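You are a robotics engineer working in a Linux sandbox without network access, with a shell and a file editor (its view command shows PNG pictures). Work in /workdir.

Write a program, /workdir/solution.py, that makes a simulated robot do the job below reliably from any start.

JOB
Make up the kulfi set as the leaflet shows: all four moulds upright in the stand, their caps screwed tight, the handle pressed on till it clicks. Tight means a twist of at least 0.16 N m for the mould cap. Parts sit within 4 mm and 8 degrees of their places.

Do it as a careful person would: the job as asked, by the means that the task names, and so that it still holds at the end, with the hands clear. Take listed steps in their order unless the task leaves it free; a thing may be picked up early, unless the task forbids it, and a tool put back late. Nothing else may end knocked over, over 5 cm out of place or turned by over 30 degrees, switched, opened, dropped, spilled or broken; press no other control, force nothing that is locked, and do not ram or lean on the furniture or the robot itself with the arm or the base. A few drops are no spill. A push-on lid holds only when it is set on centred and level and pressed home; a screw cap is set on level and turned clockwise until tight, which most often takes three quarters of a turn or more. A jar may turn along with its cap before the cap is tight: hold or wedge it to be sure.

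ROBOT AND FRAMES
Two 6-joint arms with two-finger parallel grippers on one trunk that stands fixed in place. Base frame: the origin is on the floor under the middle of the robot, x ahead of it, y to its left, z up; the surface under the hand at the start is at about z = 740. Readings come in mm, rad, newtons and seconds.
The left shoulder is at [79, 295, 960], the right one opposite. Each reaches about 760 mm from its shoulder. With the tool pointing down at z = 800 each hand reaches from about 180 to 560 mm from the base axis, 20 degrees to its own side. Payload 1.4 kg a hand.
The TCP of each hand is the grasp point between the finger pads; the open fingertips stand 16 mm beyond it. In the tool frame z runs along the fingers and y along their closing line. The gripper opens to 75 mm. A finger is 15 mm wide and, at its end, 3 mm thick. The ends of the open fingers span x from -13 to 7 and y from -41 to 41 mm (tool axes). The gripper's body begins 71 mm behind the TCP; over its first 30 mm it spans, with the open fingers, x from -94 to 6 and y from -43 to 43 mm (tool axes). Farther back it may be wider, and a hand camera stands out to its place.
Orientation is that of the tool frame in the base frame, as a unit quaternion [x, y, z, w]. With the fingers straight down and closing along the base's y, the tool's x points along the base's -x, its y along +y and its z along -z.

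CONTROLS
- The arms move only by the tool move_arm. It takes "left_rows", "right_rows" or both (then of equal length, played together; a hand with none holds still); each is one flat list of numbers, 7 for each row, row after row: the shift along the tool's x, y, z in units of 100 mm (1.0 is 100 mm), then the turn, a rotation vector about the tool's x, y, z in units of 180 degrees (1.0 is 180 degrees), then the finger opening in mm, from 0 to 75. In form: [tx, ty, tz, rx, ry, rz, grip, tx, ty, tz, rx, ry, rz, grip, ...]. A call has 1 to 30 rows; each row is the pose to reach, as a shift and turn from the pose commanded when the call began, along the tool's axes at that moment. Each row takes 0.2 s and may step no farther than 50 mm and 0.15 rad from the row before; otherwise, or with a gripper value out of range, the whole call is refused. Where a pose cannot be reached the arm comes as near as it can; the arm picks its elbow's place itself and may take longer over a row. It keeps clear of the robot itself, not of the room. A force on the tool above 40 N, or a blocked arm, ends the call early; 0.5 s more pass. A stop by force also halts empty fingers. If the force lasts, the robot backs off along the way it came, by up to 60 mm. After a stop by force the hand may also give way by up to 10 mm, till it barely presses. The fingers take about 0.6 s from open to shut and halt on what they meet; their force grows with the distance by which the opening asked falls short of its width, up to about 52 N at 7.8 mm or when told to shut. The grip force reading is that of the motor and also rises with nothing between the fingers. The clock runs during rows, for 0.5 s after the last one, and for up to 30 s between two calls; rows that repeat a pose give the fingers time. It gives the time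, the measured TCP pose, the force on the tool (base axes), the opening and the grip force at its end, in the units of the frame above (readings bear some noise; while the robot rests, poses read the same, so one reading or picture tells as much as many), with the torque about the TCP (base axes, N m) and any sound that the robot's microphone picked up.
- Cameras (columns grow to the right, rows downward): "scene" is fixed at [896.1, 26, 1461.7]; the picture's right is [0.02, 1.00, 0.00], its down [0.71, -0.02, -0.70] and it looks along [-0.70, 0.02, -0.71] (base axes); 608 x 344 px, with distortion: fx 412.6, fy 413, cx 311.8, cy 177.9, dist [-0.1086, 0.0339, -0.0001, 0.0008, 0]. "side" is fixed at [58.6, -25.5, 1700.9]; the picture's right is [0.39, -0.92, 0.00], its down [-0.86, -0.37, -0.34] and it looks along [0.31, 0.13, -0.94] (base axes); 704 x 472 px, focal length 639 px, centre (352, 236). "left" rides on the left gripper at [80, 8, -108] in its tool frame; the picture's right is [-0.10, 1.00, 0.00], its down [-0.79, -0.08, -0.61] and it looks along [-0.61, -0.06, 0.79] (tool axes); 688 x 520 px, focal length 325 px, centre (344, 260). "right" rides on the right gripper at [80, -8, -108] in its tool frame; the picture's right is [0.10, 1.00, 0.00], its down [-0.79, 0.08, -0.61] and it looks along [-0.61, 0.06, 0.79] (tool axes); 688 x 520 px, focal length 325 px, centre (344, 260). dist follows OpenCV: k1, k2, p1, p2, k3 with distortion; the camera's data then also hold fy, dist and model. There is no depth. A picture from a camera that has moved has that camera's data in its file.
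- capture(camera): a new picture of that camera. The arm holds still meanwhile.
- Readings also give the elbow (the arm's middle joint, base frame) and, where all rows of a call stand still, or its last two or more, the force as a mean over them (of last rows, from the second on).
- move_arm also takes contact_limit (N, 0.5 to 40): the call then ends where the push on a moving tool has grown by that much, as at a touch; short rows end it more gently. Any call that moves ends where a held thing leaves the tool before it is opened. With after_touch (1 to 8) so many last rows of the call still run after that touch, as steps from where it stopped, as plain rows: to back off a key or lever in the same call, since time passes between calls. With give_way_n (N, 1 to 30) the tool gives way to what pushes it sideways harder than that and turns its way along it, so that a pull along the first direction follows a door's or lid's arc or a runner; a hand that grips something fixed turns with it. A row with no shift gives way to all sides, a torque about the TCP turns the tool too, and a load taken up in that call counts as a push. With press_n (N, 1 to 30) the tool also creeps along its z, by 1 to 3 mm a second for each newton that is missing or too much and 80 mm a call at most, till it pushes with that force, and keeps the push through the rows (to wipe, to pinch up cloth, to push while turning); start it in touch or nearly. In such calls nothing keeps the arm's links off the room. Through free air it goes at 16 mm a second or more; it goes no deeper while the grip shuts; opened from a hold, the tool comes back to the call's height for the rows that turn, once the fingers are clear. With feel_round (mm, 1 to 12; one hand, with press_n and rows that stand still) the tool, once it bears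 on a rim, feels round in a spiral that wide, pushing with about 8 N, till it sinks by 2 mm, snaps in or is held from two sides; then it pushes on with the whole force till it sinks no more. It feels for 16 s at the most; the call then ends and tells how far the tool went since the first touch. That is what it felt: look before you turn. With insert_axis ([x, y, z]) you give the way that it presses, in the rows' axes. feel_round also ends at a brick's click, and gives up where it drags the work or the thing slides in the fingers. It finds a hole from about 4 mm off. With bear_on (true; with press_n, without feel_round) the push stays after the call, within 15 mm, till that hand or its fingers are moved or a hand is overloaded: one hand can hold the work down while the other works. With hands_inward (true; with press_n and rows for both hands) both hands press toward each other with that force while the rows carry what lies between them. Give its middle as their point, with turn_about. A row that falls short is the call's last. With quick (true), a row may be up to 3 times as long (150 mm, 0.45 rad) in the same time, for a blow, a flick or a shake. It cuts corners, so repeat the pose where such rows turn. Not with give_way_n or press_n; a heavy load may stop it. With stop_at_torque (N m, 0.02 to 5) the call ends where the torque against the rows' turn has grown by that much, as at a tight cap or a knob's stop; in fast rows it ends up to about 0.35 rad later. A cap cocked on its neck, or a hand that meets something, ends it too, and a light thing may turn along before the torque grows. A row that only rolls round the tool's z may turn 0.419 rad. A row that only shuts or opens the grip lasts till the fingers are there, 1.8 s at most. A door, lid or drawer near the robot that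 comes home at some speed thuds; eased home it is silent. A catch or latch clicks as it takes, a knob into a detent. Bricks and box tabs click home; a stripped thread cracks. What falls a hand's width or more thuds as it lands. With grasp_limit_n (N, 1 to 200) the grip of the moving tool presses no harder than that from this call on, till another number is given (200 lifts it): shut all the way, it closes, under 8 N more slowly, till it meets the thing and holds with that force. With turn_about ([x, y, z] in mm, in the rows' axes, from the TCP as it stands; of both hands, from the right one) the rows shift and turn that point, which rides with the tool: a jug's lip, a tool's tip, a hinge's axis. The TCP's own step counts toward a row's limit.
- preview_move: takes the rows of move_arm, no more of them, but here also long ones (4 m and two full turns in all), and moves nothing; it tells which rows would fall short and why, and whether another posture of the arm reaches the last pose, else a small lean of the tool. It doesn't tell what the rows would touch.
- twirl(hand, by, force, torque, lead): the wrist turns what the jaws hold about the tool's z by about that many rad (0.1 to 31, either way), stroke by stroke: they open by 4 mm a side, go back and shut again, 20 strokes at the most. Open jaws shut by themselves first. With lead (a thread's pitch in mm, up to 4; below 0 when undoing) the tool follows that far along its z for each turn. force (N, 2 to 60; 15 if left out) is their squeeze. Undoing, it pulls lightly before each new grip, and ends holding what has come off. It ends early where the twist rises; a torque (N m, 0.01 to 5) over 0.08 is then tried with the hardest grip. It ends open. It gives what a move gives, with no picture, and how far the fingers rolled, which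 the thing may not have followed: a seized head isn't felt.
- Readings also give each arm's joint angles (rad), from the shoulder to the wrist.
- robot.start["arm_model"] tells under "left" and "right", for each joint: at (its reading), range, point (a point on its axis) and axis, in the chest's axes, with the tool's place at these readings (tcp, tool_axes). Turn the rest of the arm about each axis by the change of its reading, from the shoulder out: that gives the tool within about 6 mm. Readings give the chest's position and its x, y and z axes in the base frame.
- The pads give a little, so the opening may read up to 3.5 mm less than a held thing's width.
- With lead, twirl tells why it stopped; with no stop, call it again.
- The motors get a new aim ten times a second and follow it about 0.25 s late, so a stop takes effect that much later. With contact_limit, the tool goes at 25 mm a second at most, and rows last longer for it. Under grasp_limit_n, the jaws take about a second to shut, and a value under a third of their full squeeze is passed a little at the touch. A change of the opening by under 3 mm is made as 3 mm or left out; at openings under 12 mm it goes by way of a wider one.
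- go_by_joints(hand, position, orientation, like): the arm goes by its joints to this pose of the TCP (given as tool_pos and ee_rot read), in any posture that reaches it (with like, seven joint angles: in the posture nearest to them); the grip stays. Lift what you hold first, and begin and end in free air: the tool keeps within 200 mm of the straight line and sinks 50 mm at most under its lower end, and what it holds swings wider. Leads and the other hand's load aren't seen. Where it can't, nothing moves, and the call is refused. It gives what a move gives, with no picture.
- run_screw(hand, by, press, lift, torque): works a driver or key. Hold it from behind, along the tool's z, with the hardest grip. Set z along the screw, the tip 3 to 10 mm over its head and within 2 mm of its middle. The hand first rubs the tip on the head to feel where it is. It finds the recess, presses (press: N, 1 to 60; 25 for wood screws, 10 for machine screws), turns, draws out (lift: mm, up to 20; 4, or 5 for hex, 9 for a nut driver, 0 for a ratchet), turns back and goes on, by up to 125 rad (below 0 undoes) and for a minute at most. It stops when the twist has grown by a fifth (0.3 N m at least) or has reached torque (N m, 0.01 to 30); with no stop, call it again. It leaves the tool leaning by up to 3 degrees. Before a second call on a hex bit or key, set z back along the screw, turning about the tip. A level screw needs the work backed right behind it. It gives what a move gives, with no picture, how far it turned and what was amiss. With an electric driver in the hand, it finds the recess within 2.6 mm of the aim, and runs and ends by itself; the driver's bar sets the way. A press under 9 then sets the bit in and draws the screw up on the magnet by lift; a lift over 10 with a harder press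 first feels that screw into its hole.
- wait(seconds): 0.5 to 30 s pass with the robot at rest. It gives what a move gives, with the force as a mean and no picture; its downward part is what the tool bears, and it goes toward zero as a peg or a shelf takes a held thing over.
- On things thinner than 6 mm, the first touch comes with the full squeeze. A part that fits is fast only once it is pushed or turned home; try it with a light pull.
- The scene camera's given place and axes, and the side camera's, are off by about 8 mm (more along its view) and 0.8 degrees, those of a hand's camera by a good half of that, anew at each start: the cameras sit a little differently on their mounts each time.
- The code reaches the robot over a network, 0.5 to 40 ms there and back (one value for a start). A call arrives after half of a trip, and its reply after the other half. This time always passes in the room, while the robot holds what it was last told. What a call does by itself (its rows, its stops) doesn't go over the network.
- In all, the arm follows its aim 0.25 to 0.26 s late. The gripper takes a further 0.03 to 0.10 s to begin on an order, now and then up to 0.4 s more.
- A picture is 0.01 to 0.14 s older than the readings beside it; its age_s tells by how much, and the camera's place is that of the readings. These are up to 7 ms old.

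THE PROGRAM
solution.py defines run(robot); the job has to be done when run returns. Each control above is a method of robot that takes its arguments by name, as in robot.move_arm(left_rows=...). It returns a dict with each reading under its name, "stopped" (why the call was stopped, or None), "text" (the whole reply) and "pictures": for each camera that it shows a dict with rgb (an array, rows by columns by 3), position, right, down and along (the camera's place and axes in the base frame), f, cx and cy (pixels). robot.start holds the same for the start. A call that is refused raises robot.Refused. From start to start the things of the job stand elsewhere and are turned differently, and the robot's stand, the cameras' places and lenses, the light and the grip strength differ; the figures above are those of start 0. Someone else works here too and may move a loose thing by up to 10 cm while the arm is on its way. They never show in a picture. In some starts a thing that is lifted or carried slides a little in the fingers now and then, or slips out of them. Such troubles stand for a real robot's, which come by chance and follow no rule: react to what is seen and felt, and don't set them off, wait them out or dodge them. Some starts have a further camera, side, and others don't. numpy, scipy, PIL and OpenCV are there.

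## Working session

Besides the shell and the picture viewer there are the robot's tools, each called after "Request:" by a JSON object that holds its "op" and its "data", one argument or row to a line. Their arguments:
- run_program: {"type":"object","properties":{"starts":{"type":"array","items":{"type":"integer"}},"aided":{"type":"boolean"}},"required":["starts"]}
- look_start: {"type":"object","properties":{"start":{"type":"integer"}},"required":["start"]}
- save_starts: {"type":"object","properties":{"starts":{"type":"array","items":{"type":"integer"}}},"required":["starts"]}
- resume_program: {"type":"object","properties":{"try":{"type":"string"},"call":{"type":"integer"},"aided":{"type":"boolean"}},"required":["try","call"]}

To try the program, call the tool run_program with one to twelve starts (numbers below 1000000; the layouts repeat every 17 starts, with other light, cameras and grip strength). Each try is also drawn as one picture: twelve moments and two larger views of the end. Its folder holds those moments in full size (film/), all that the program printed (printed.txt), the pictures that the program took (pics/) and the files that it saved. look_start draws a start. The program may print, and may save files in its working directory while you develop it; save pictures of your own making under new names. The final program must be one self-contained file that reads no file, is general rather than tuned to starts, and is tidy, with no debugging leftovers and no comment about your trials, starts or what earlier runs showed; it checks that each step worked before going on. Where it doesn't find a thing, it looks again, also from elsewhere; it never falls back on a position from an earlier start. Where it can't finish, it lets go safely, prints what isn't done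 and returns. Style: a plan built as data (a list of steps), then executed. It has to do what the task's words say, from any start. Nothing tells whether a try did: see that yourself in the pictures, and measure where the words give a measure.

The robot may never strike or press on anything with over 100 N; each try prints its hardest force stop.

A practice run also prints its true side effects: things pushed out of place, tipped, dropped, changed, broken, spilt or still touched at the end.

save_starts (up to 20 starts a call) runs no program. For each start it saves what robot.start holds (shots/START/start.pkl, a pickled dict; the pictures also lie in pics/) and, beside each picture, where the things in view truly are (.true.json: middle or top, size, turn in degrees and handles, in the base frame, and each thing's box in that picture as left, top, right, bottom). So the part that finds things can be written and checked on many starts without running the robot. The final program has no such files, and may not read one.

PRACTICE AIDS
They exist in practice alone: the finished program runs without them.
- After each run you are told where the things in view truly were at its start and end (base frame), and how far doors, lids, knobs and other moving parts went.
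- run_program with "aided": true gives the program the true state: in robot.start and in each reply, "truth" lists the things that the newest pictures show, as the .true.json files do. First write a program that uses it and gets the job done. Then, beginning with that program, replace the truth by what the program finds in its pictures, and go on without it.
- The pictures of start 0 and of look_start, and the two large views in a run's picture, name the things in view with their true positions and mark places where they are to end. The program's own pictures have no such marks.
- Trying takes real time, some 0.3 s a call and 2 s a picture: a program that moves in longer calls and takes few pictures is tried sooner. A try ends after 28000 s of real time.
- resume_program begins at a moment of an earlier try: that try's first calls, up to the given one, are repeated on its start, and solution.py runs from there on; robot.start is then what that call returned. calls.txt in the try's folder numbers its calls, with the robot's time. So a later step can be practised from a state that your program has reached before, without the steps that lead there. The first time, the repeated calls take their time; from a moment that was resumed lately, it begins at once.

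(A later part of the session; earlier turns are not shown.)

```bash
cd /workdir && cat src/70_job.py src/90_run.py
```

```text
# ---------------------------------------------------------------- the steps of the job

EASY = 1.6
STAND_WEIGHT = 2.5 * UP
FLEX = 0.2
HOOK_TILT, HOOK_PULL, CAP_BORE = 15, 1.4, 20.4
# Screwing: the grasps on the mould and on its cap, the handiest first; the twist (N m) of a cap that still
# runs free, and by how much it has risen when the cap is well tight.
HOLDING, TURNING, SCREW_OPENING = grasps(68, 4, -66, -60, -54), grasps(11, 8, 33, 42, 50), 58
FREE_RUNNING, TIGHT, MOST_TURN = 0.08, 0.23, 1100 * DEG
PRESSING = grasps(HANDLE_LENGTH, 14, 0)[0] @ shift(1.5, 0, 0)

Stance = collections.namedtuple("Stance", "cost holder hold turning turns")


def cost_of(hold):
    return hold.cost if hold else np.inf


def rolled(T, a):
    return T @ pose(rz(a), np.zeros(3))


def circling(T, radius):
    """Poses that wind out from T in a level spiral of two turns, and in again."""
    steps = np.linspace(0, 1, 21)[1:]
    sizes = radius * np.minimum(steps / 0.8, (1 - steps) / 0.2)
    return [shift(size * rz(4 * np.pi * step)[:, 0]) @ T for step, size in zip(steps, sizes)]


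class Job(Workplace):
    """The steps. Each one checks its result and raises Failed if that is not as it should be."""

    # taking and leaving
    def take(self, part, plan):
        """Picks up a part with the Hold that plan() gives for it as it lies. Returns the arm that has it."""
        world, grip = self.world, GRIPS[part.shape]
        for _ in range(4):
            hold = plan()
            if not hold:
                raise Failed(f"no way to take the {part.shape.name} as it lies")
            arm, before = hold.arm, part.pose
            arm.grip = grip.opening
            self.travel(arm, backed(hold.pick))
            self.relocate(self.look(arm), part)
            pick = part.pose @ inv(before) @ hold.pick
            change = untwist(inv(hold.pick) @ pick)
            if norm(change[:3]) < 8 and norm(change[3:]) < 0.15 and world.risk(arm, [pick], grip.opening, [part]) < np.inf:
                break
        else:
            raise Failed(f"the {part.shape.name} does not keep still")
        self.come_down(arm, pick)
        self.shut(arm, part.shape)
        arm.held = Part(part.shape, inv(arm.tool()) @ part.pose)
        if part in world.loose:
            world.loose.remove(part)
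        return arm

    def approach(self, arm, goal):
        """Brings the hand before a pose on the stand, which goal() gives by the newest picture."""
        for _ in range(3):
            before = goal()
            self.travel(arm, backed(before))
            self.relocate(self.look(arm), self.world.stand)
            if norm((goal() - before)[:3, 3]) < 8:
                return
        raise Failed("the stand does not keep still")

    def come_down(self, arm, T):
        """Brings the open fingers down round something."""
        arm.settle(backed(T, 22), 2.0)
        if arm.settle(T, 1.2) > 3.5:
            raise Failed("the fingers came down on something")

    def shut(self, arm, shape):
        grip = GRIPS[shape]
        arm.set_grip(0, grip.squeeze)
        if not grip.widths[0] < arm.opening() < grip.widths[1]:
            raise Failed(f"the fingers shut on {arm.opening():.0f} mm, not on the {shape.name}")

    def lift(self, arm, height=50):
        arm.line(backed(arm.tool(), height), mm=20, rest=1)
        self.look(arm)

    def let_go(self, arm, opening):
        """Takes the load off the arm, opens the fingers and draws them back."""
        T = arm.tool()
        arm.trim = np.zeros(6)
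        arm.line(T, rest=1)
        arm.set_grip(opening)
        arm.held = None
        arm.line(backed(T), mm=20)

    def way_round(self, arm, goal, entry=0.0):
        """The best tool pose that puts the held part at a goal, or None."""
        return self.world.best_spin(arm, arm.held.shape, goal, inv(arm.held.pose), entry)[1]

    def put_down(self, arm, spots):
        """Sets the held part down at the first of these poses on the table that suits the way it is held."""
        shape = arm.held.shape
        for spot in spots:
            tool = self.way_round(arm, spot)
            if tool is not None:
                break
        else:
            raise Failed(f"there is nowhere to put the {shape.name} down")
        goal = lambda: aligned(tool, arm.held.pose, spot)
        self.travel(arm, raised(goal(), 35))
        with contextlib.suppress(Failed):
            self.look(arm)
        arm.settle(raised(goal(), 12), 1.2)
        arm.line(goal(), force=-1.5 * UP, mm=5, rest=1)
        part = Part(shape, arm.holding())
        self.let_go(arm, GRIPS[shape].opening)
        self.world.loose.append(part)
        self.relocate(self.look(arm), part)

    def set_aside(self, part, onward=lambda spot: 0.0, shunned=None):
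        """Moves a loose part to a free spot, where its onward way is easy. Tells whether there was one."""
        world, choice = self.world, GRIPS[part.shape].carrying
        if not world.transfer(self.arms, part, part.pose, choice):
            return False
        least, best, spots = np.inf, None, world.spots(part, shunned)[:80]
        for rank, spot in enumerate(spots):
            cost = 0.1 * rank + onward(spot) if 0.1 * rank < least else np.inf
            if cost < least:
                cost += cost_of(world.transfer(self.arms, part, spot, choice))
                least, best = min((least, best), (cost, spot), key=lambda option: option[0])
        if best is not None:
            arm = self.take(part, lambda: world.transfer(self.arms, part, best, choice))
            self.lift(arm)
            self.put_down(arm, [best] + spots)
        return best is not None

    def fetch(self, shape, ring):
        """Picks up a part of this shape in a way that suits its place, first moving things if need be."""
        world = self.world
        for _ in range(4):
            costs = {part: cost_of(world.fitting(self.arms, part, ring)) for part in world.loose if part.shape is shape}
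            if not costs:
                raise Failed(f"no loose {shape.name} is to be seen")
            easiest = min(costs, key=costs.get)
            if costs[easiest] > EASY and any(self.bring_nearer(part, ring) for part in costs):
                continue
            if costs[easiest] < np.inf:
                arm = self.take(easiest, lambda: world.fitting(self.arms, easiest, ring))
                self.lift(arm)
                return arm
            if not self.make_room(list(costs), 130):
                break
        raise Failed(f"no {shape.name} lies so that it can be taken")

    def make_room(self, parts, within):
        """Sets aside the loose part that crowds these parts most. Tells whether there was one."""
        crowding = lambda point: min(norm(point - part.middle()) for part in parts)
        others = sorted((other for other in self.world.loose if other not in parts), key=lambda other: crowding(other.middle()))
        return any(self.set_aside(other, lambda spot: 0.0 if crowding(apply(spot, other.shape.centre)) > within else np.inf)
                   for other in others if crowding(other.middle()) < within)

    def bring_nearer(self, part, ring):
        def onward(spot):
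            cost = cost_of(self.world.fitting(self.arms, part, ring, spot))
            return cost if cost < EASY - 0.3 else np.inf

        return self.set_aside(part, onward)

    # the stand
    def bring_stand(self):
        """Carries the stand to where both hands can work each ring."""
        world, stand = self.world, self.world.stand
        for place in world.work_places(self.arms)[:20:4]:
            if all(self.set_aside(part, shunned=place) for part in world.in_the_way(place)):
                break
        else:
            raise Failed("there is no room for the stand within reach")
        arm = self.take(stand, lambda: world.transfer(self.arms, stand, place, GRIPS[STAND].carrying))
        start, end = arm.tool(), place @ inv(arm.held.pose)
        arm.line(raised(start, 50), force=STAND_WEIGHT, mm=10)
        arm.line(raised(end, 50), raised(end, 14), force=STAND_WEIGHT, mm=15)
        arm.tremble(raised(end, 10), STAND_WEIGHT)
        arm.line(end, force=-1.0 * UP, mm=4, rest=1)
        world.move(stand, arm.holding())
        self.let_go(arm, GRIPS[STAND].opening)
        self.relocate(self.look(arm), stand)

    # fitting parts
    def bring(self, shape, ring, height):
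        """Fetches a part and holds it so high over the entry of its place.

        Returns the arm and a function that gives the tool's pose for any such height, by the newest pictures.
        """
        arm = self.fetch(shape, ring)
        tool = self.way_round(arm, self.world.seat(shape, ring), travel_in(shape))
        if tool is None:
            raise Failed(f"the {shape.name} sits awry in the fingers")
        over = lambda height: aligned(tool, arm.held.pose, raised(self.world.seat(shape, ring, ENTRY), height))
        self.travel(arm, over(height))
        return arm, over

    def sunk(self, arm, ring, force):
        """How far the held part has gone in past the entry of its place, while it is pushed with this force."""
        return self.world.seat(arm.held.shape, ring, ENTRY)[2, 3] - arm.holding()[2, 3] - FLEX * force

    def confirm(self, picture, shape, ring):
        """Checks that a part that was just let go stands in its place."""
        world = self.world
        part = Part(shape, world.seat(shape, ring))
        if presence([picture], shape, part.pose, world.backdrop()) < 0.6:
            raise Failed(f"the {shape.name} is not in its place")
        world.fitted[shape, ring] = part

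    def seat_mould(self):
        """Puts a mould into the empty ring that lies farthest from the left arm."""
        world, depth = self.world, ENTRY[MOULD] - HOME[MOULD]
        ring = max((ring for ring in range(4) if (MOULD, ring) not in world.fitted),
                   key=lambda ring: norm(world.seat(MOULD, ring)[:3, 3] - arm_base(1)))
        arm, over = self.bring(MOULD, ring, HOVER)
        self.look(arm)
        self.relocate(self.watch(arm), world.stand)
        for height in (8, -24):
            if arm.settle(over(height), 1.5) > 6:
                raise Failed("the mould does not enter its ring")
        for force, radius in ((2, 0), (3, 3), (4, 6)):
            arm.line(over(-depth), *(circling(over(-depth), radius) if radius else []), force=-force * UP, mm=6, rest=1)
            if self.sunk(arm, ring, force) > depth - 4:
                break
        else:
            raise Failed("the mould does not go down into its cup")
        self.let_go(arm, 56)
        self.confirm(self.watch(arm), MOULD, ring)

    def hook_on(self, arm, T, out):
        """Gets a cap, level on the rim at tool pose T, over the neck, which has more play than the cap has room.

        The cap is tilted, its low edge draws the neck to the end of its play, and about that edge it is levelled.
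        """
        at = lambda along, up, tilt: nudge(T, np.r_[along * out + up * UP, tilt * DEG * np.cross(UP, out)],
                                           arm.held.pose[:3, 3])
        arm.settle(at(4.5, 5, HOOK_TILT), 1.2)
        arm.line(at(4.5, -0.5, HOOK_TILT), at(-3, 0, HOOK_TILT), mm=3)
        arm.line(*[at(-3, CAP_BORE * np.sin(tilt * DEG) - 5, tilt) for tilt in (HOOK_TILT, HOOK_TILT, 10, 5, 0, -3)],
                 force=-HOOK_PULL * out, mm=4, rad=0.045)
        arm.line(at(-3, -7, -2), at(0, -8, 0), force=-5 * UP, mm=4, rad=0.03, rest=1)

    def set_cap(self, ring):
        """Sets a cap over a mould's neck, hooking it on the way round that turns the stand back to square."""
        world = self.world
        arm, over = self.bring(CAP, ring, 45)
        mould, seat = world.fitted[MOULD, ring], world.seat(CAP, ring)[:3, 3]
        across = unit(np.cross(UP, seat - arm_base(arm.side)))
        across *= np.copysign(1, np.cross(seat - world.stand.middle(), across)[2] * skew(world.stand.pose))
        for out in (across, -across, across):
            picture = self.look(arm)
            self.relocate(picture, world.stand)
            mould.pose = world.seat(MOULD, ring)
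            self.refit([picture], mould, (1.5, 1.5, 0.5, 0.03, 0.03, 1e-3), (8, 5, 3, 3))
            lean = apply(mould.pose, (0, 0, MOULD_LENGTH)) - world.seat(CAP, ring)[:3, 3]
            self.hook_on(arm, shift(*lean[:2], 0) @ over(0), out)
            self.look(arm)
            if self.sunk(arm, ring, 5) > 4.5:
                break
            arm.line(over(5), over(45), mm=10, rest=1)
        else:
            raise Failed("the cap does not go over the neck")
        self.let_go(arm, 60)
        self.confirm(self.look(arm), CAP, ring)

    # screwing
    def screw_stance(self, ring):
        """The best Stance for screwing a cap, with the hands leaning in from opposite sides; None if there is none."""
        world, stances = self.world, []
        own = [world.fitted[MOULD, ring], world.fitted[CAP, ring]]
        for holder, (rank, grasp), spin in itertools.product(self.arms, enumerate(HOLDING), np.arange(0, 360, 7.5) * DEG):
            hold, turner = rolled(world.seat(MOULD, ring), spin) @ grasp, self.other(holder)
            cost = 0.15 * rank + world.risk(holder, [hold, backed(hold, 15), backed(hold)], SCREW_OPENING, own)
            for penalty, turning in enumerate(TURNING if cost < np.inf else []):
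                def free(turn):
                    q, room = turner.solve(rolled(world.seat(CAP, ring), turn) @ turning, 1)
                    return (room > 0.12 and turner.gap_to(holder, q, holder.solve(hold, 1)[0]) > 11
                            and world.clearance(turner, q, SCREW_OPENING, without=own) > 6)

                for possible, turns in itertools.groupby(spin + np.arange(32, -33, -8) * DEG, free):
                    turns = list(turns)
                    if possible and len(turns) > 3:
                        stances.append(Stance(cost + 0.4 * penalty + 8 / len(turns), holder,
                                              rolled(np.eye(4), spin) @ grasp, turning, turns))
        return min(stances, key=lambda stance: stance.cost, default=None)

    def stroke(self, turner, at, turn, last, twists):
        """Turns the gripped cap from one angle to the last, in ever smaller steps as it bites. Tells whether it got tight.

        twists gathers what is felt. Each arm's reading errs by its friction, the one up and the other down.
        """
        rise = 0.0
        while turn > last + DEG and rise < TIGHT:
            turn = max(turn - np.interp(rise, (0.06, 0.08, 0.17), (16, 8, 4)) * DEG, last)
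            turner.line(at(turn), rad=0.1)
            twists.append((turner.reading("wrist_torque")[2] - self.other(turner).reading("wrist_torque")[2]) / 2)
            rise = twists[-1] - np.median(twists)
        return rise >= TIGHT

    def tighten_cap(self, ring):
        """One hand holds the mould; the other turns the cap clockwise, stroke by stroke, till it is tight."""
        world = self.world
        for arm in self.arms:
            arm.grip = SCREW_OPENING
        stance = self.screw_stance(ring)
        if not stance and self.make_room([world.fitted[CAP, ring]], 260):
            stance = self.screw_stance(ring)
        if not stance:
            raise Failed("the hands have no room round the mould")
        holder, turner = stance.holder, self.other(stance.holder)
        hold = lambda: world.seat(MOULD, ring) @ stance.hold
        self.approach(holder, hold)
        self.come_down(holder, hold())
        self.shut(holder, MOULD)
        at = lambda turn: rolled(raised(world.seat(CAP, ring), 2), turn) @ stance.turning
        first, last = stance.turns[0], stance.turns[-1]
        middle, twists = at((first + last) / 2), [FREE_RUNNING] * 7
        self.travel(turner, backed(middle, 60), alone=False)
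        self.come_down(turner, middle)
        for _ in range(int(MOST_TURN / (first - last))):
            turner.line(middle, at(first), rest=1)
            self.shut(turner, CAP)
            tight = self.stroke(turner, at, first, last, twists)
            turner.set_grip(SCREW_OPENING)
            if tight:
                break
        else:
            raise Failed("the cap does not get tight")
        turner.line(middle, backed(middle, 60), mm=20)
        self.let_go(holder, SCREW_OPENING)
        world.fitted[CAP, ring].home = True
        self.relocate(self.look(holder), world.stand)

    # the handle
    def find_peg(self, arm, T):
        """Lets the held handle bear lightly on the peg at tool pose T, and trembles and circles till it slips on."""
        arm.line(T, force=-1.5 * UP, mm=3, rest=1)
        for radius in (0, 0, 2.5, 5):
            if radius:
                arm.line(*circling(T, radius), force=-2 * UP, mm=6, rest=1)
            else:
                arm.tremble(T, -2 * UP)
            if self.sunk(arm, None, 2) > 4:
                return True
        return False

    def set_handle(self):
        arm, over = self.bring(HANDLE, None, 60)
        arm.reply.pop("heard", None)
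        for _ in range(3):
            arm.settle(over(60))
            self.pinpoint(arm)
            arm.settle(over(7), tries=4)
            if self.find_peg(arm, over(-2)):
                self.pinpoint(arm)
                if self.sunk(arm, None, 0) > 3.5:
                    break
            arm.line(raised(arm.tool(), 15), over(60), mm=10)
        else:
            raise Failed("the handle does not go onto its peg")
        self.let_go(arm, 46)
        self.confirm(self.watch(arm), HANDLE, None)

    def press_handle(self):
        """Presses on the handle's top with the shut fingertips, harder and harder till it clicks."""
        world, handle = self.world, self.world.fitted[HANDLE, None]
        options = {arm: world.best_spin(arm, HANDLE, world.seat(HANDLE, None), PRESSING, without=[handle]) for arm in self.arms}
        arm = min(options, key=lambda arm: options[arm][0])
        if options[arm][1] is None:
            raise Failed("no hand reaches the top of the handle")
        on_stand = inv(world.stand.pose) @ options[arm][1]
        top = lambda: world.stand.pose @ on_stand
        arm.grip = 0.0
        self.approach(arm, top)
        arm.settle(raised(top(), 14), tries=4)
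        for force in (4, 10, 16, 22, 28, 33, 38):
            arm.line(raised(top(), 3), force=-force * UP, mm=8, rest=2)
            if any(sound in arm.reply.get("heard", "") for sound in ("snap", "click")):
                handle.home = True
                break
        arm.line(top(), raised(top(), 20), backed(top()), mm=15, rest=1)
        if not handle.home:
            raise Failed("the handle does not click")

    def inspect(self):
        """Looks at the finished set from both sides. What is not in its place is no longer counted as fitted."""
        pictures = [picture for arm in self.arms for picture in self.view(arm, self.world.stand.middle(), 300)]
        if not self.refit(pictures, self.world.stand, LEVEL):
            raise Failed("the stand is not where it was")
        self.find_fitted(pictures)
        if len(self.world.fitted) < len(PLACES):
            raise Failed("a part is not in its place")
        self.inspected = True

    # after a mishap
    def clear_hand(self, arm):
        """Gets a hand empty and clear. What it still holds is laid on the board."""
        held = arm.held
        if held and held.shape is not STAND and arm.opening() > GRIPS[held.shape].widths[0]:
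            arm.line(raised(arm.tool(), 55), mm=15)
            self.put_down(arm, self.world.spots(Part(held.shape, arm.holding())))
        elif held and arm.opening() > GRIPS[held.shape].widths[0]:
            arm.line(raised(arm.tool(), BOARD_Z - arm.holding()[2, 3]), mm=5, rest=1)
            self.let_go(arm, GRIPS[STAND].opening)
        elif arm.tool()[2, 3] < BOARD_Z + 170:
            self.let_go(arm, np.clip(arm.opening() + 12, 30, OPEN) if arm.grip == 0 else arm.grip)
        arm.held = None

    def recover(self):
        """Leaves both hands empty and clear, the upper one first, and has the table looked over anew."""
        for arm in sorted(self.arms, key=lambda arm: -arm.tool()[2, 3]):
            if self.world:
                self.world.mishaps.append(arm.tool())
            for _ in range(3):
                with contextlib.suppress(*self.troubles):
                    arm.regain()
                    self.clear_hand(arm)
                    break
        self.surveyed = False


# ---------------------------------------------------------------- the plan

Step = collections.namedtuple("Step", "title action arguments done most_tries", defaults=[10])


def has(job, place):
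    return bool(job.world) and place in job.world.fitted


def is_home(job, place):
    return has(job, place) and job.world.fitted[place].home


def moulds_in(job):
    return sum(has(job, (MOULD, ring)) for ring in range(4))


def stand_in_reach(job):
    return bool(job.world) and (moulds_in(job) > 0 or misplacement(job.arms, job.world.stand.pose) < 1)


PLAN = [
    Step("calibrate the arms", Job.calibrate, (), lambda job: job.calibrated),
    Step("find the parts", Job.survey, (), lambda job: job.surveyed, 30),
    Step("bring the stand within reach", Job.bring_stand, (), stand_in_reach),
    *[Step(f"stand mould {n} upright", Job.seat_mould, (), lambda job, n=n: moulds_in(job) >= n) for n in (1, 2, 3, 4)],
    *[Step(f"set cap {n + 1} on", Job.set_cap, (n,), lambda job, n=n: has(job, (CAP, n))) for n in range(4)],
    *[Step(f"screw cap {n + 1} tight", Job.tighten_cap, (n,), lambda job, n=n: is_home(job, (CAP, n))) for n in range(4)],
    Step("set the handle on", Job.set_handle, (), lambda job: has(job, (HANDLE, None))),
    Step("press the handle till it clicks", Job.press_handle, (), lambda job: is_home(job, (HANDLE, None))),
    Step("check the set", Job.inspect, (), lambda job: job.inspected),
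]


def run(robot):
    """Does the first step that is not done, again and again. A step that fails is cleared up and tried anew."""
    job, tries = Job(robot), collections.Counter()
    while True:
        step = next((step for step in PLAN if not step.done(job)), None)
        if step is None or tries[step] >= step.most_tries:
            break
        tries[step] += 1
        try:
            step.action(job, *step.arguments)
        except job.troubles as trouble:
            print(f"Could not {step.title}: {trouble}.")
            job.recover()
    with contextlib.suppress(*job.troubles):
        job.park()
    left = [step.title for step in PLAN if not step.done(job)]
    print("Not done: " + "; ".join(left) + "." if left else "The kulfi set is made up.")
```

```bash
cd /workdir && cat src/10_math.py src/40_arm.py
```

```text
"""Make up the kulfi set: moulds into the stand, caps screwed tight, handle pressed on.

The arms first calibrate themselves against the kit board with their own cameras. Every
part is then found by fitting its shape to pictures, just before it is touched, and every
step is checked afterwards. Lengths are in mm, angles in rad, poses are 4 x 4 matrices.
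"""
import collections
import contextlib
import functools
import itertools

import cv2
import numpy as np
from scipy.optimize import least_squares
from scipy.spatial import ConvexHull
from scipy.spatial.distance import cdist
from scipy.spatial.transform import Rotation

# ---------------------------------------------------------------- geometry

UP = np.array([0.0, 0.0, 1.0])
DOWN = np.diag([-1.0, 1.0, -1.0])
DEG = np.pi / 180
norm, inv = np.linalg.norm, np.linalg.inv


def unit(v):
    v = np.asarray(v, float)
    return v / (norm(v, axis=-1, keepdims=True) + 1e-12)


def rx(a):
    c, s = np.cos(a), np.sin(a)
    return np.array([[1, 0, 0], [0, c, -s], [0, s, c]])


def ry(a):
    c, s = np.cos(a), np.sin(a)
    return np.array([[c, 0, s], [0, 1, 0], [-s, 0, c]])


def rz(a):
    c, s = np.cos(a), np.sin(a)
    return np.array([[c, -s, 0], [s, c, 0], [0, 0, 1]])


def rotation(vector):
    return cv2.Rodrigues(np.array(vector, float))[0]


def rotvec(R):
    return Rotation.from_matrix(R).as_rotvec()


def pose(R, p):
    T = np.eye(4)
    T[:3, :3], T[:3, 3] = R, p
    return T


def shift(*p):
    return pose(np.eye(3), np.ravel(p))


def apply(T, p):
    return np.asarray(p, float) @ T[:3, :3].T + T[:3, 3]


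def twist(v):
    return pose(rotation(v[3:6]), v[:3])


def untwist(T):
    return np.r_[T[:3, 3], rotvec(T[:3, :3])]


def angle(a, b):
    return np.arccos(np.clip(unit(a) @ unit(b), -1, 1))


def swing(a, b):
    """The shortest rotation that takes direction a to direction b."""
    return rotation(unit(np.cross(a, b)) * angle(a, b))


def nudge(T, v, about=(0, 0, 0)):
    """T shifted by v[:3] and turned by v[3:6] about a point of its own, in base axes."""
    pivot = apply(T, about)
    return pose(rotation(v[3:6]), pivot + v[:3]) @ shift(-pivot) @ T


def raised(T, height):
    return shift(0, 0, height) @ T


def heading(T, axis=0):
    return np.arctan2(T[1, axis], T[0, axis])


def between(path, step):
    """Points along a path, after its first, no farther apart than step in any coordinate."""
    return [a + (b - a) * s for a, b in zip(path, path[1:])
            for s in np.linspace(0, 1, 2 + int(abs(b - a).max() / step))[1:]]


def ramp(x, zero, one):
    return np.clip((x - zero) / (one - zero), 0, 1)


# ---------------------------------------------------------------- kinematics of an arm

SIDES = {"left": 1.0, "right": -1.0}
UPPER_ARM, FOREARM, FOREARM_BEND, WRIST = 264.0, 252.24, 0.2402, 73.9
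WRIST_TO_TCP = np.array([43.6, 0.0, 166.6])
JOINT_MIN = np.array([-2.583, -1.536, 0.035, -1.536, 0.035, -2.059])
JOINT_MAX = np.array([3.019, 2.059, 3.054, 1.536, 3.107, 2.059])


def arm_base(side):
    return np.array([60.0, 300.0 * side, 960.0])


def forward(side, q):
    """Tool pose, the points shoulder / elbow / forearm end / wrist, and the wrist's axes."""
    yaw = rz(-side * q[0])
    shoulder = arm_base(side) + 20 * yaw[:, 0]
    elbow = shoulder + UPPER_ARM * yaw @ ry(q[1])[:, 2]
    forearm = elbow + FOREARM * yaw @ ry(q[1] + q[2] - FOREARM_BEND)[:, 2]
    pitch = yaw @ ry(q[1] + q[2] + q[3])
    wrist = forearm + WRIST * pitch[:, 2]
    R = pitch @ rx(-side * (q[4] - np.pi / 2)) @ rz(-side * q[5])
    return pose(R, wrist + R @ WRIST_TO_TCP), np.array([shoulder, elbow, forearm, wrist]), pitch


def inverse(side, T):
    """Joint angles for a tool pose, and the room left to the nearest limit (< 0: no reach)."""
    R = T[:3, :3]
    w = T[:3, 3] - R @ WRIST_TO_TCP - arm_base(side)
    yaw = np.arctan2(w[1], w[0])
    M = rz(-yaw) @ R
    lean = np.arcsin(np.clip(M[1, 2], -1, 1))
    pitch = np.arctan2(M[0, 2], M[2, 2]) % (2 * np.pi)
    roll = (ry(pitch) @ rx(-lean)).T @ M
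    out, up = np.hypot(w[0], w[1]) - 20 - WRIST * np.sin(pitch), w[2] - WRIST * np.cos(pitch)
    span = np.hypot(out, up)
    bend = np.arccos(np.clip((span**2 - UPPER_ARM**2 - FOREARM**2) / (2 * UPPER_ARM * FOREARM), -1, 1))
    q1 = np.arctan2(out, up) - np.arctan2(FOREARM * np.sin(bend), UPPER_ARM + FOREARM * np.cos(bend))
    q2 = bend + FOREARM_BEND
    q = np.array([-side * yaw, q1, q2, pitch - q1 - q2, np.pi / 2 + side * lean,
                  -side * np.arctan2(roll[1, 0], roll[0, 0])])
    return q, min((q - JOINT_MIN).min(), (JOINT_MAX - q).min(), (UPPER_ARM + FOREARM - span) / 100)


# An arm's errors: its base (6), its joints' zeros (6), its tool (6), the sag of two wrist joints (2).
ERROR_MEAN = np.r_[np.zeros(12), 2.3, 0, 2.0, np.zeros(3), 0.008, 0.008]
ERROR_SPREAD = np.r_[15, 15, 8, [0.015] * 3, [0.01] * 3, 0.05, 0.05, 0.04, 4, 4, 5, [0.01] * 3, 0.004, 0.004]
JOINT_STIFFNESS = np.array([80.0, 80.0, 80.0, 10.0, 10.0, 10.0])


def deflection(side, q, force):
    """How far the joints' aims must lie beyond q for the tool to push with a force (N, base axes)."""
    levers = np.array([forward(side, q + d)[0] - forward(side, q)[0] for d in np.eye(6) * 1e-4])[:, :3, 3] * 10
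    return levers @ force / JOINT_STIFFNESS


def true_tool(side, q, error):
    """Where the tool truly is when the joints read q."""
    T, (_, _, forearm, wrist), pitch = forward(side, q)
    hand, middle = apply(T, (-40, 0, -100)), (forearm + wrist) / 2
    lever = lambda arm, axis: (axis[1] * arm[0] - axis[0] * arm[1]) * 0.0098
    sag = np.zeros(6)
    sag[3] = error[18] * lever(0.9 * (hand - forearm) + 0.6 * (middle - forearm), pitch[:, 1])
    sag[4] = error[19] * lever(0.9 * (hand - wrist), -side * pitch[:, 0])
    base = nudge(shift(arm_base(side)), error[:6]) @ shift(-arm_base(side))
    return base @ forward(side, q + error[6:12] + sag)[0] @ twist(error[12:18])


# ---------------------------------------------------------------- an arm and its camera

OPEN = 75.0
ROW_MM, ROW_RAD, MOST_ROWS = 40.0, 0.13, 28
# A small, dying tremor that leaves each joint in the middle of its friction.
TREMOR = np.outer([(1 - i / 10) * (-1) ** i for i in range(10)], [7, 14, -14, 14, 10, 10]) * 1e-3
MOST_TRIM = 0.03


class Failed(Exception):
    """A step did not work out."""


def camera_mount(side):
    axes = [[-0.0975 * side, -0.7869, -0.6093], [0.9952, -0.0773 * side, -0.0594 * side], [0, -0.6122, 0.7906]]
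    return pose(Rotation.from_matrix(axes).as_matrix(), (79.5, 7.8 * side, -108.2))


class Arm:
    """Moves one arm in true, calibrated poses and takes pictures with its camera.

    The joints are soft springs with friction: trim is how far their aims lie beyond the posture
    that is wanted. held is a part, posed in the tool's frame. Both arms share the newest reply.
    """

    def __init__(self, robot, name, reply):
        self.robot, self.name, self.side, self.reply = robot, name, SIDES[name], reply
        self.forget()
        self.command, self.trim, self.grip, self.held = self.read_pose(), np.zeros(6), OPEN, None

    def forget(self):
        """Drops the calibration."""
        self.error, self.error_covariance = ERROR_MEAN, np.diag(ERROR_SPREAD**2)
        self.mount, self.sightings = camera_mount(self.side), []

    # readings
    def reading(self, key):
        return np.array(self.reply[f"{self.name}_{key}"], float)

    def read_pose(self):
        T = forward(self.side, self.reading("joint angles")[[0, 1, 3, 4, 5, 6]])[0]
        return pose(T[:3, :3], self.reading("tool_pos"))

    def joints(self):
        return inverse(self.side, self.read_pose())[0]

    def opening(self):
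        return float(self.reading("grip_width"))

    def tool(self, q=None):
        return true_tool(self.side, self.joints() if q is None else q, self.error)

    def holding(self):
        """Where the held part is, in the base frame."""
        return self.tool() @ self.held.pose

    def balls(self, q, opening):
        """Centres and radii of balls that cover the hand, the wrist and the forearm at these joints."""
        _, (_, elbow, forearm, wrist), pitch = forward(self.side, q)
        hand = hand_balls(self.side, round(opening))
        links = np.array([wrist, wrist - 45 * pitch[:, 0], *np.linspace(forearm, elbow, 4)])
        return np.vstack([apply(self.tool(q), hand[:, :3]), links]), np.r_[hand[:, 3], [45] * len(links)]

    def gap_to(self, other, q, other_q=None):
        """The gap between this arm and the other one, at these joints. Fingers may come nearer to fingers."""
        here, radii = self.balls(q, self.grip)
        there, others = other.balls(other.joints() if other_q is None else other_q, other.grip)
        return (cdist(here, there) - radii[:, None] - others + 10 * np.outer(radii == 0, others == 0)).min()

    def solve(self, T, rounds=3):
        """The joint readings at which the tool truly is at T, and the room left to the limits."""
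        aim = T
        for _ in range(rounds):
            q = inverse(self.side, aim)[0]
            aim = forward(self.side, q)[0] @ inv(self.tool(q)) @ T
        return inverse(self.side, aim)

    # motion
    def send(self, aims, **options):
        """Plays poses (as the joints read them) as rows."""
        for first in range(0, len(aims), MOST_ROWS):
            part = aims[first:first + MOST_ROWS]
            steps = [untwist(inv(self.command) @ T) for T in part]
            rows = [float(v) for s in steps for v in (*s[:3] / 100, *s[3:] / np.pi, self.grip)]
            self.reply.update(self.robot.move_arm(**{f"{self.name}_rows": rows}, **options))
            trouble = self.reply["stopped"] or ("out of reach" if "out of reach" in self.reply["text"] else None)
            if trouble:
                self.command, self.trim = self.read_pose(), np.zeros(6)
                self.reply.update({f"{name} is lost": True for name in SIDES})
                raise Failed(f"the {self.name} arm stopped: {trouble}")
            self.command = part[-1]

    def play(self, postures, mm=ROW_MM, rad=ROW_RAD, rest=0):
        """Moves the aim straight from posture to posture in short enough rows, then rests for some rows."""
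        rows, last = [], self.command
        for aim in (forward(self.side, q)[0] for q in postures):
            step = untwist(inv(last) @ aim)
            n = max(1, int(np.ceil(max(norm(step[:3]) / mm, norm(step[3:]) / rad))))
            rows += [last @ twist(step * (i + 1) / n) for i in range(n)]
            last = aim
        self.send(rows + [last] * rest)

    def aim_for(self, T, force=(0, 0, 0)):
        """The joints' aims that bring the tool to a true pose and make it push there with a force."""
        q, room = self.solve(T)
        if room < 0:
            raise Failed(f"the {self.name} arm cannot reach {T[:3, 3].round()}")
        return q + self.trim + deflection(self.side, q, force)

    def line(self, *goals, force=(0, 0, 0), **pace):
        """Moves the tool in straight lines through true poses."""
        self.play([self.aim_for(T, force) for T in goals], **pace)

    def follow(self, path):
        """Moves through postures, straight in joint space."""
        self.trim = np.zeros(6)
        self.play(between([self.joints()] + path, 0.11), mm=46, rad=0.145, rest=1)

    def tremble(self, T, force=(0, 0, 0)):
        aim = self.aim_for(T, force)
        self.play([aim, *(aim + TREMOR), aim], mm=12, rest=1)

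    def settle(self, T, within=0.8, tries=3):
        """Moves gently to T and works the joints' friction out. Tells how far off the tool still rests."""
        for _ in range(tries):
            self.tremble(T)
            off = norm((self.tool() - T)[:3, 3])
            if off < within:
                break
            self.trim = np.clip(self.trim + 0.7 * (self.solve(T)[0] - self.joints()), -MOST_TRIM, MOST_TRIM)
        return off

    def regain(self):
        """After a stop, which leaves the commanded pose unknown, commands the pose that the arm has."""
        if self.reply.pop(f"{self.name} is lost", False):
            T = self.read_pose()
            self.reply.update(self.robot.go_by_joints(
                hand=self.name, position=T[:3, 3].tolist(), orientation=Rotation.from_matrix(T[:3, :3]).as_quat().tolist(),
                like=self.reading("joint angles").tolist()))
            self.command, self.trim = T, np.zeros(6)

    def set_grip(self, opening, squeeze=200):
        self.grip = float(opening)
        self.send([self.command] * 3, grasp_limit_n=squeeze)

    # camera
    def look(self):
        picture = Picture(self.robot.capture(camera=self.name)["pictures"][self.name], on_hand=True)
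        picture.camera = self.tool() @ self.mount
        picture.own_parts = gripper_parts(inv(self.mount), self.opening())
        return picture

    def fit_mount(self, pictures):
        """Tells the tool's errors from the camera mount's, which sightings only give together, by the fingers' outline."""
        both = twist(self.error[12:18]) @ self.mount
        likely = inv(twist(ERROR_MEAN[12:18])) @ both
        layout = lambda x: [gripper_parts(inv(likely @ twist(x)), self.opening(), 1)] * len(pictures)
        self.mount = likely @ twist(Fit(pictures, layout, [1.0] * 3 + [0.003] * 3, (8, 5, 3, 3)).x)
        self.error[12:18] = untwist(both @ inv(self.mount))

    def camera_doubt(self, q):
        """Covariance of the camera's pose at these joints, in its own frame."""
        base = inv(self.tool(q) @ self.mount)
        J = np.array([untwist(base @ true_tool(self.side, q, self.error + d) @ self.mount) * 100
                      for d in np.diag(ERROR_SPREAD / 100)]).T / ERROR_SPREAD
        return J @ self.error_covariance @ J.T + np.diag([0.7] * 3 + [0.002] * 3) ** 2

    def add_sighting(self, camera, covariance):
        """Notes the measured pose of the camera with the arm as it stands."""
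        floor = np.diag([0.4] * 3 + [0.0015] * 3) ** 2
        self.sightings.append((self.joints(), inv(camera), np.linalg.inv(np.linalg.cholesky(covariance + floor))))

    def fit_errors(self):
        def misses(z):
            error = ERROR_MEAN + z * ERROR_SPREAD
            return np.concatenate([z] + [white @ untwist(seen @ true_tool(self.side, q, error) @ self.mount)
                                         for q, seen, white in self.sightings])

        result = least_squares(misses, (self.error - ERROR_MEAN) / ERROR_SPREAD, loss="soft_l1", f_scale=2.0, max_nfev=12)
        self.error = ERROR_MEAN + result.x * ERROR_SPREAD
        self.error_covariance = np.linalg.inv(result.jac.T @ result.jac) * np.outer(ERROR_SPREAD, ERROR_SPREAD)
```

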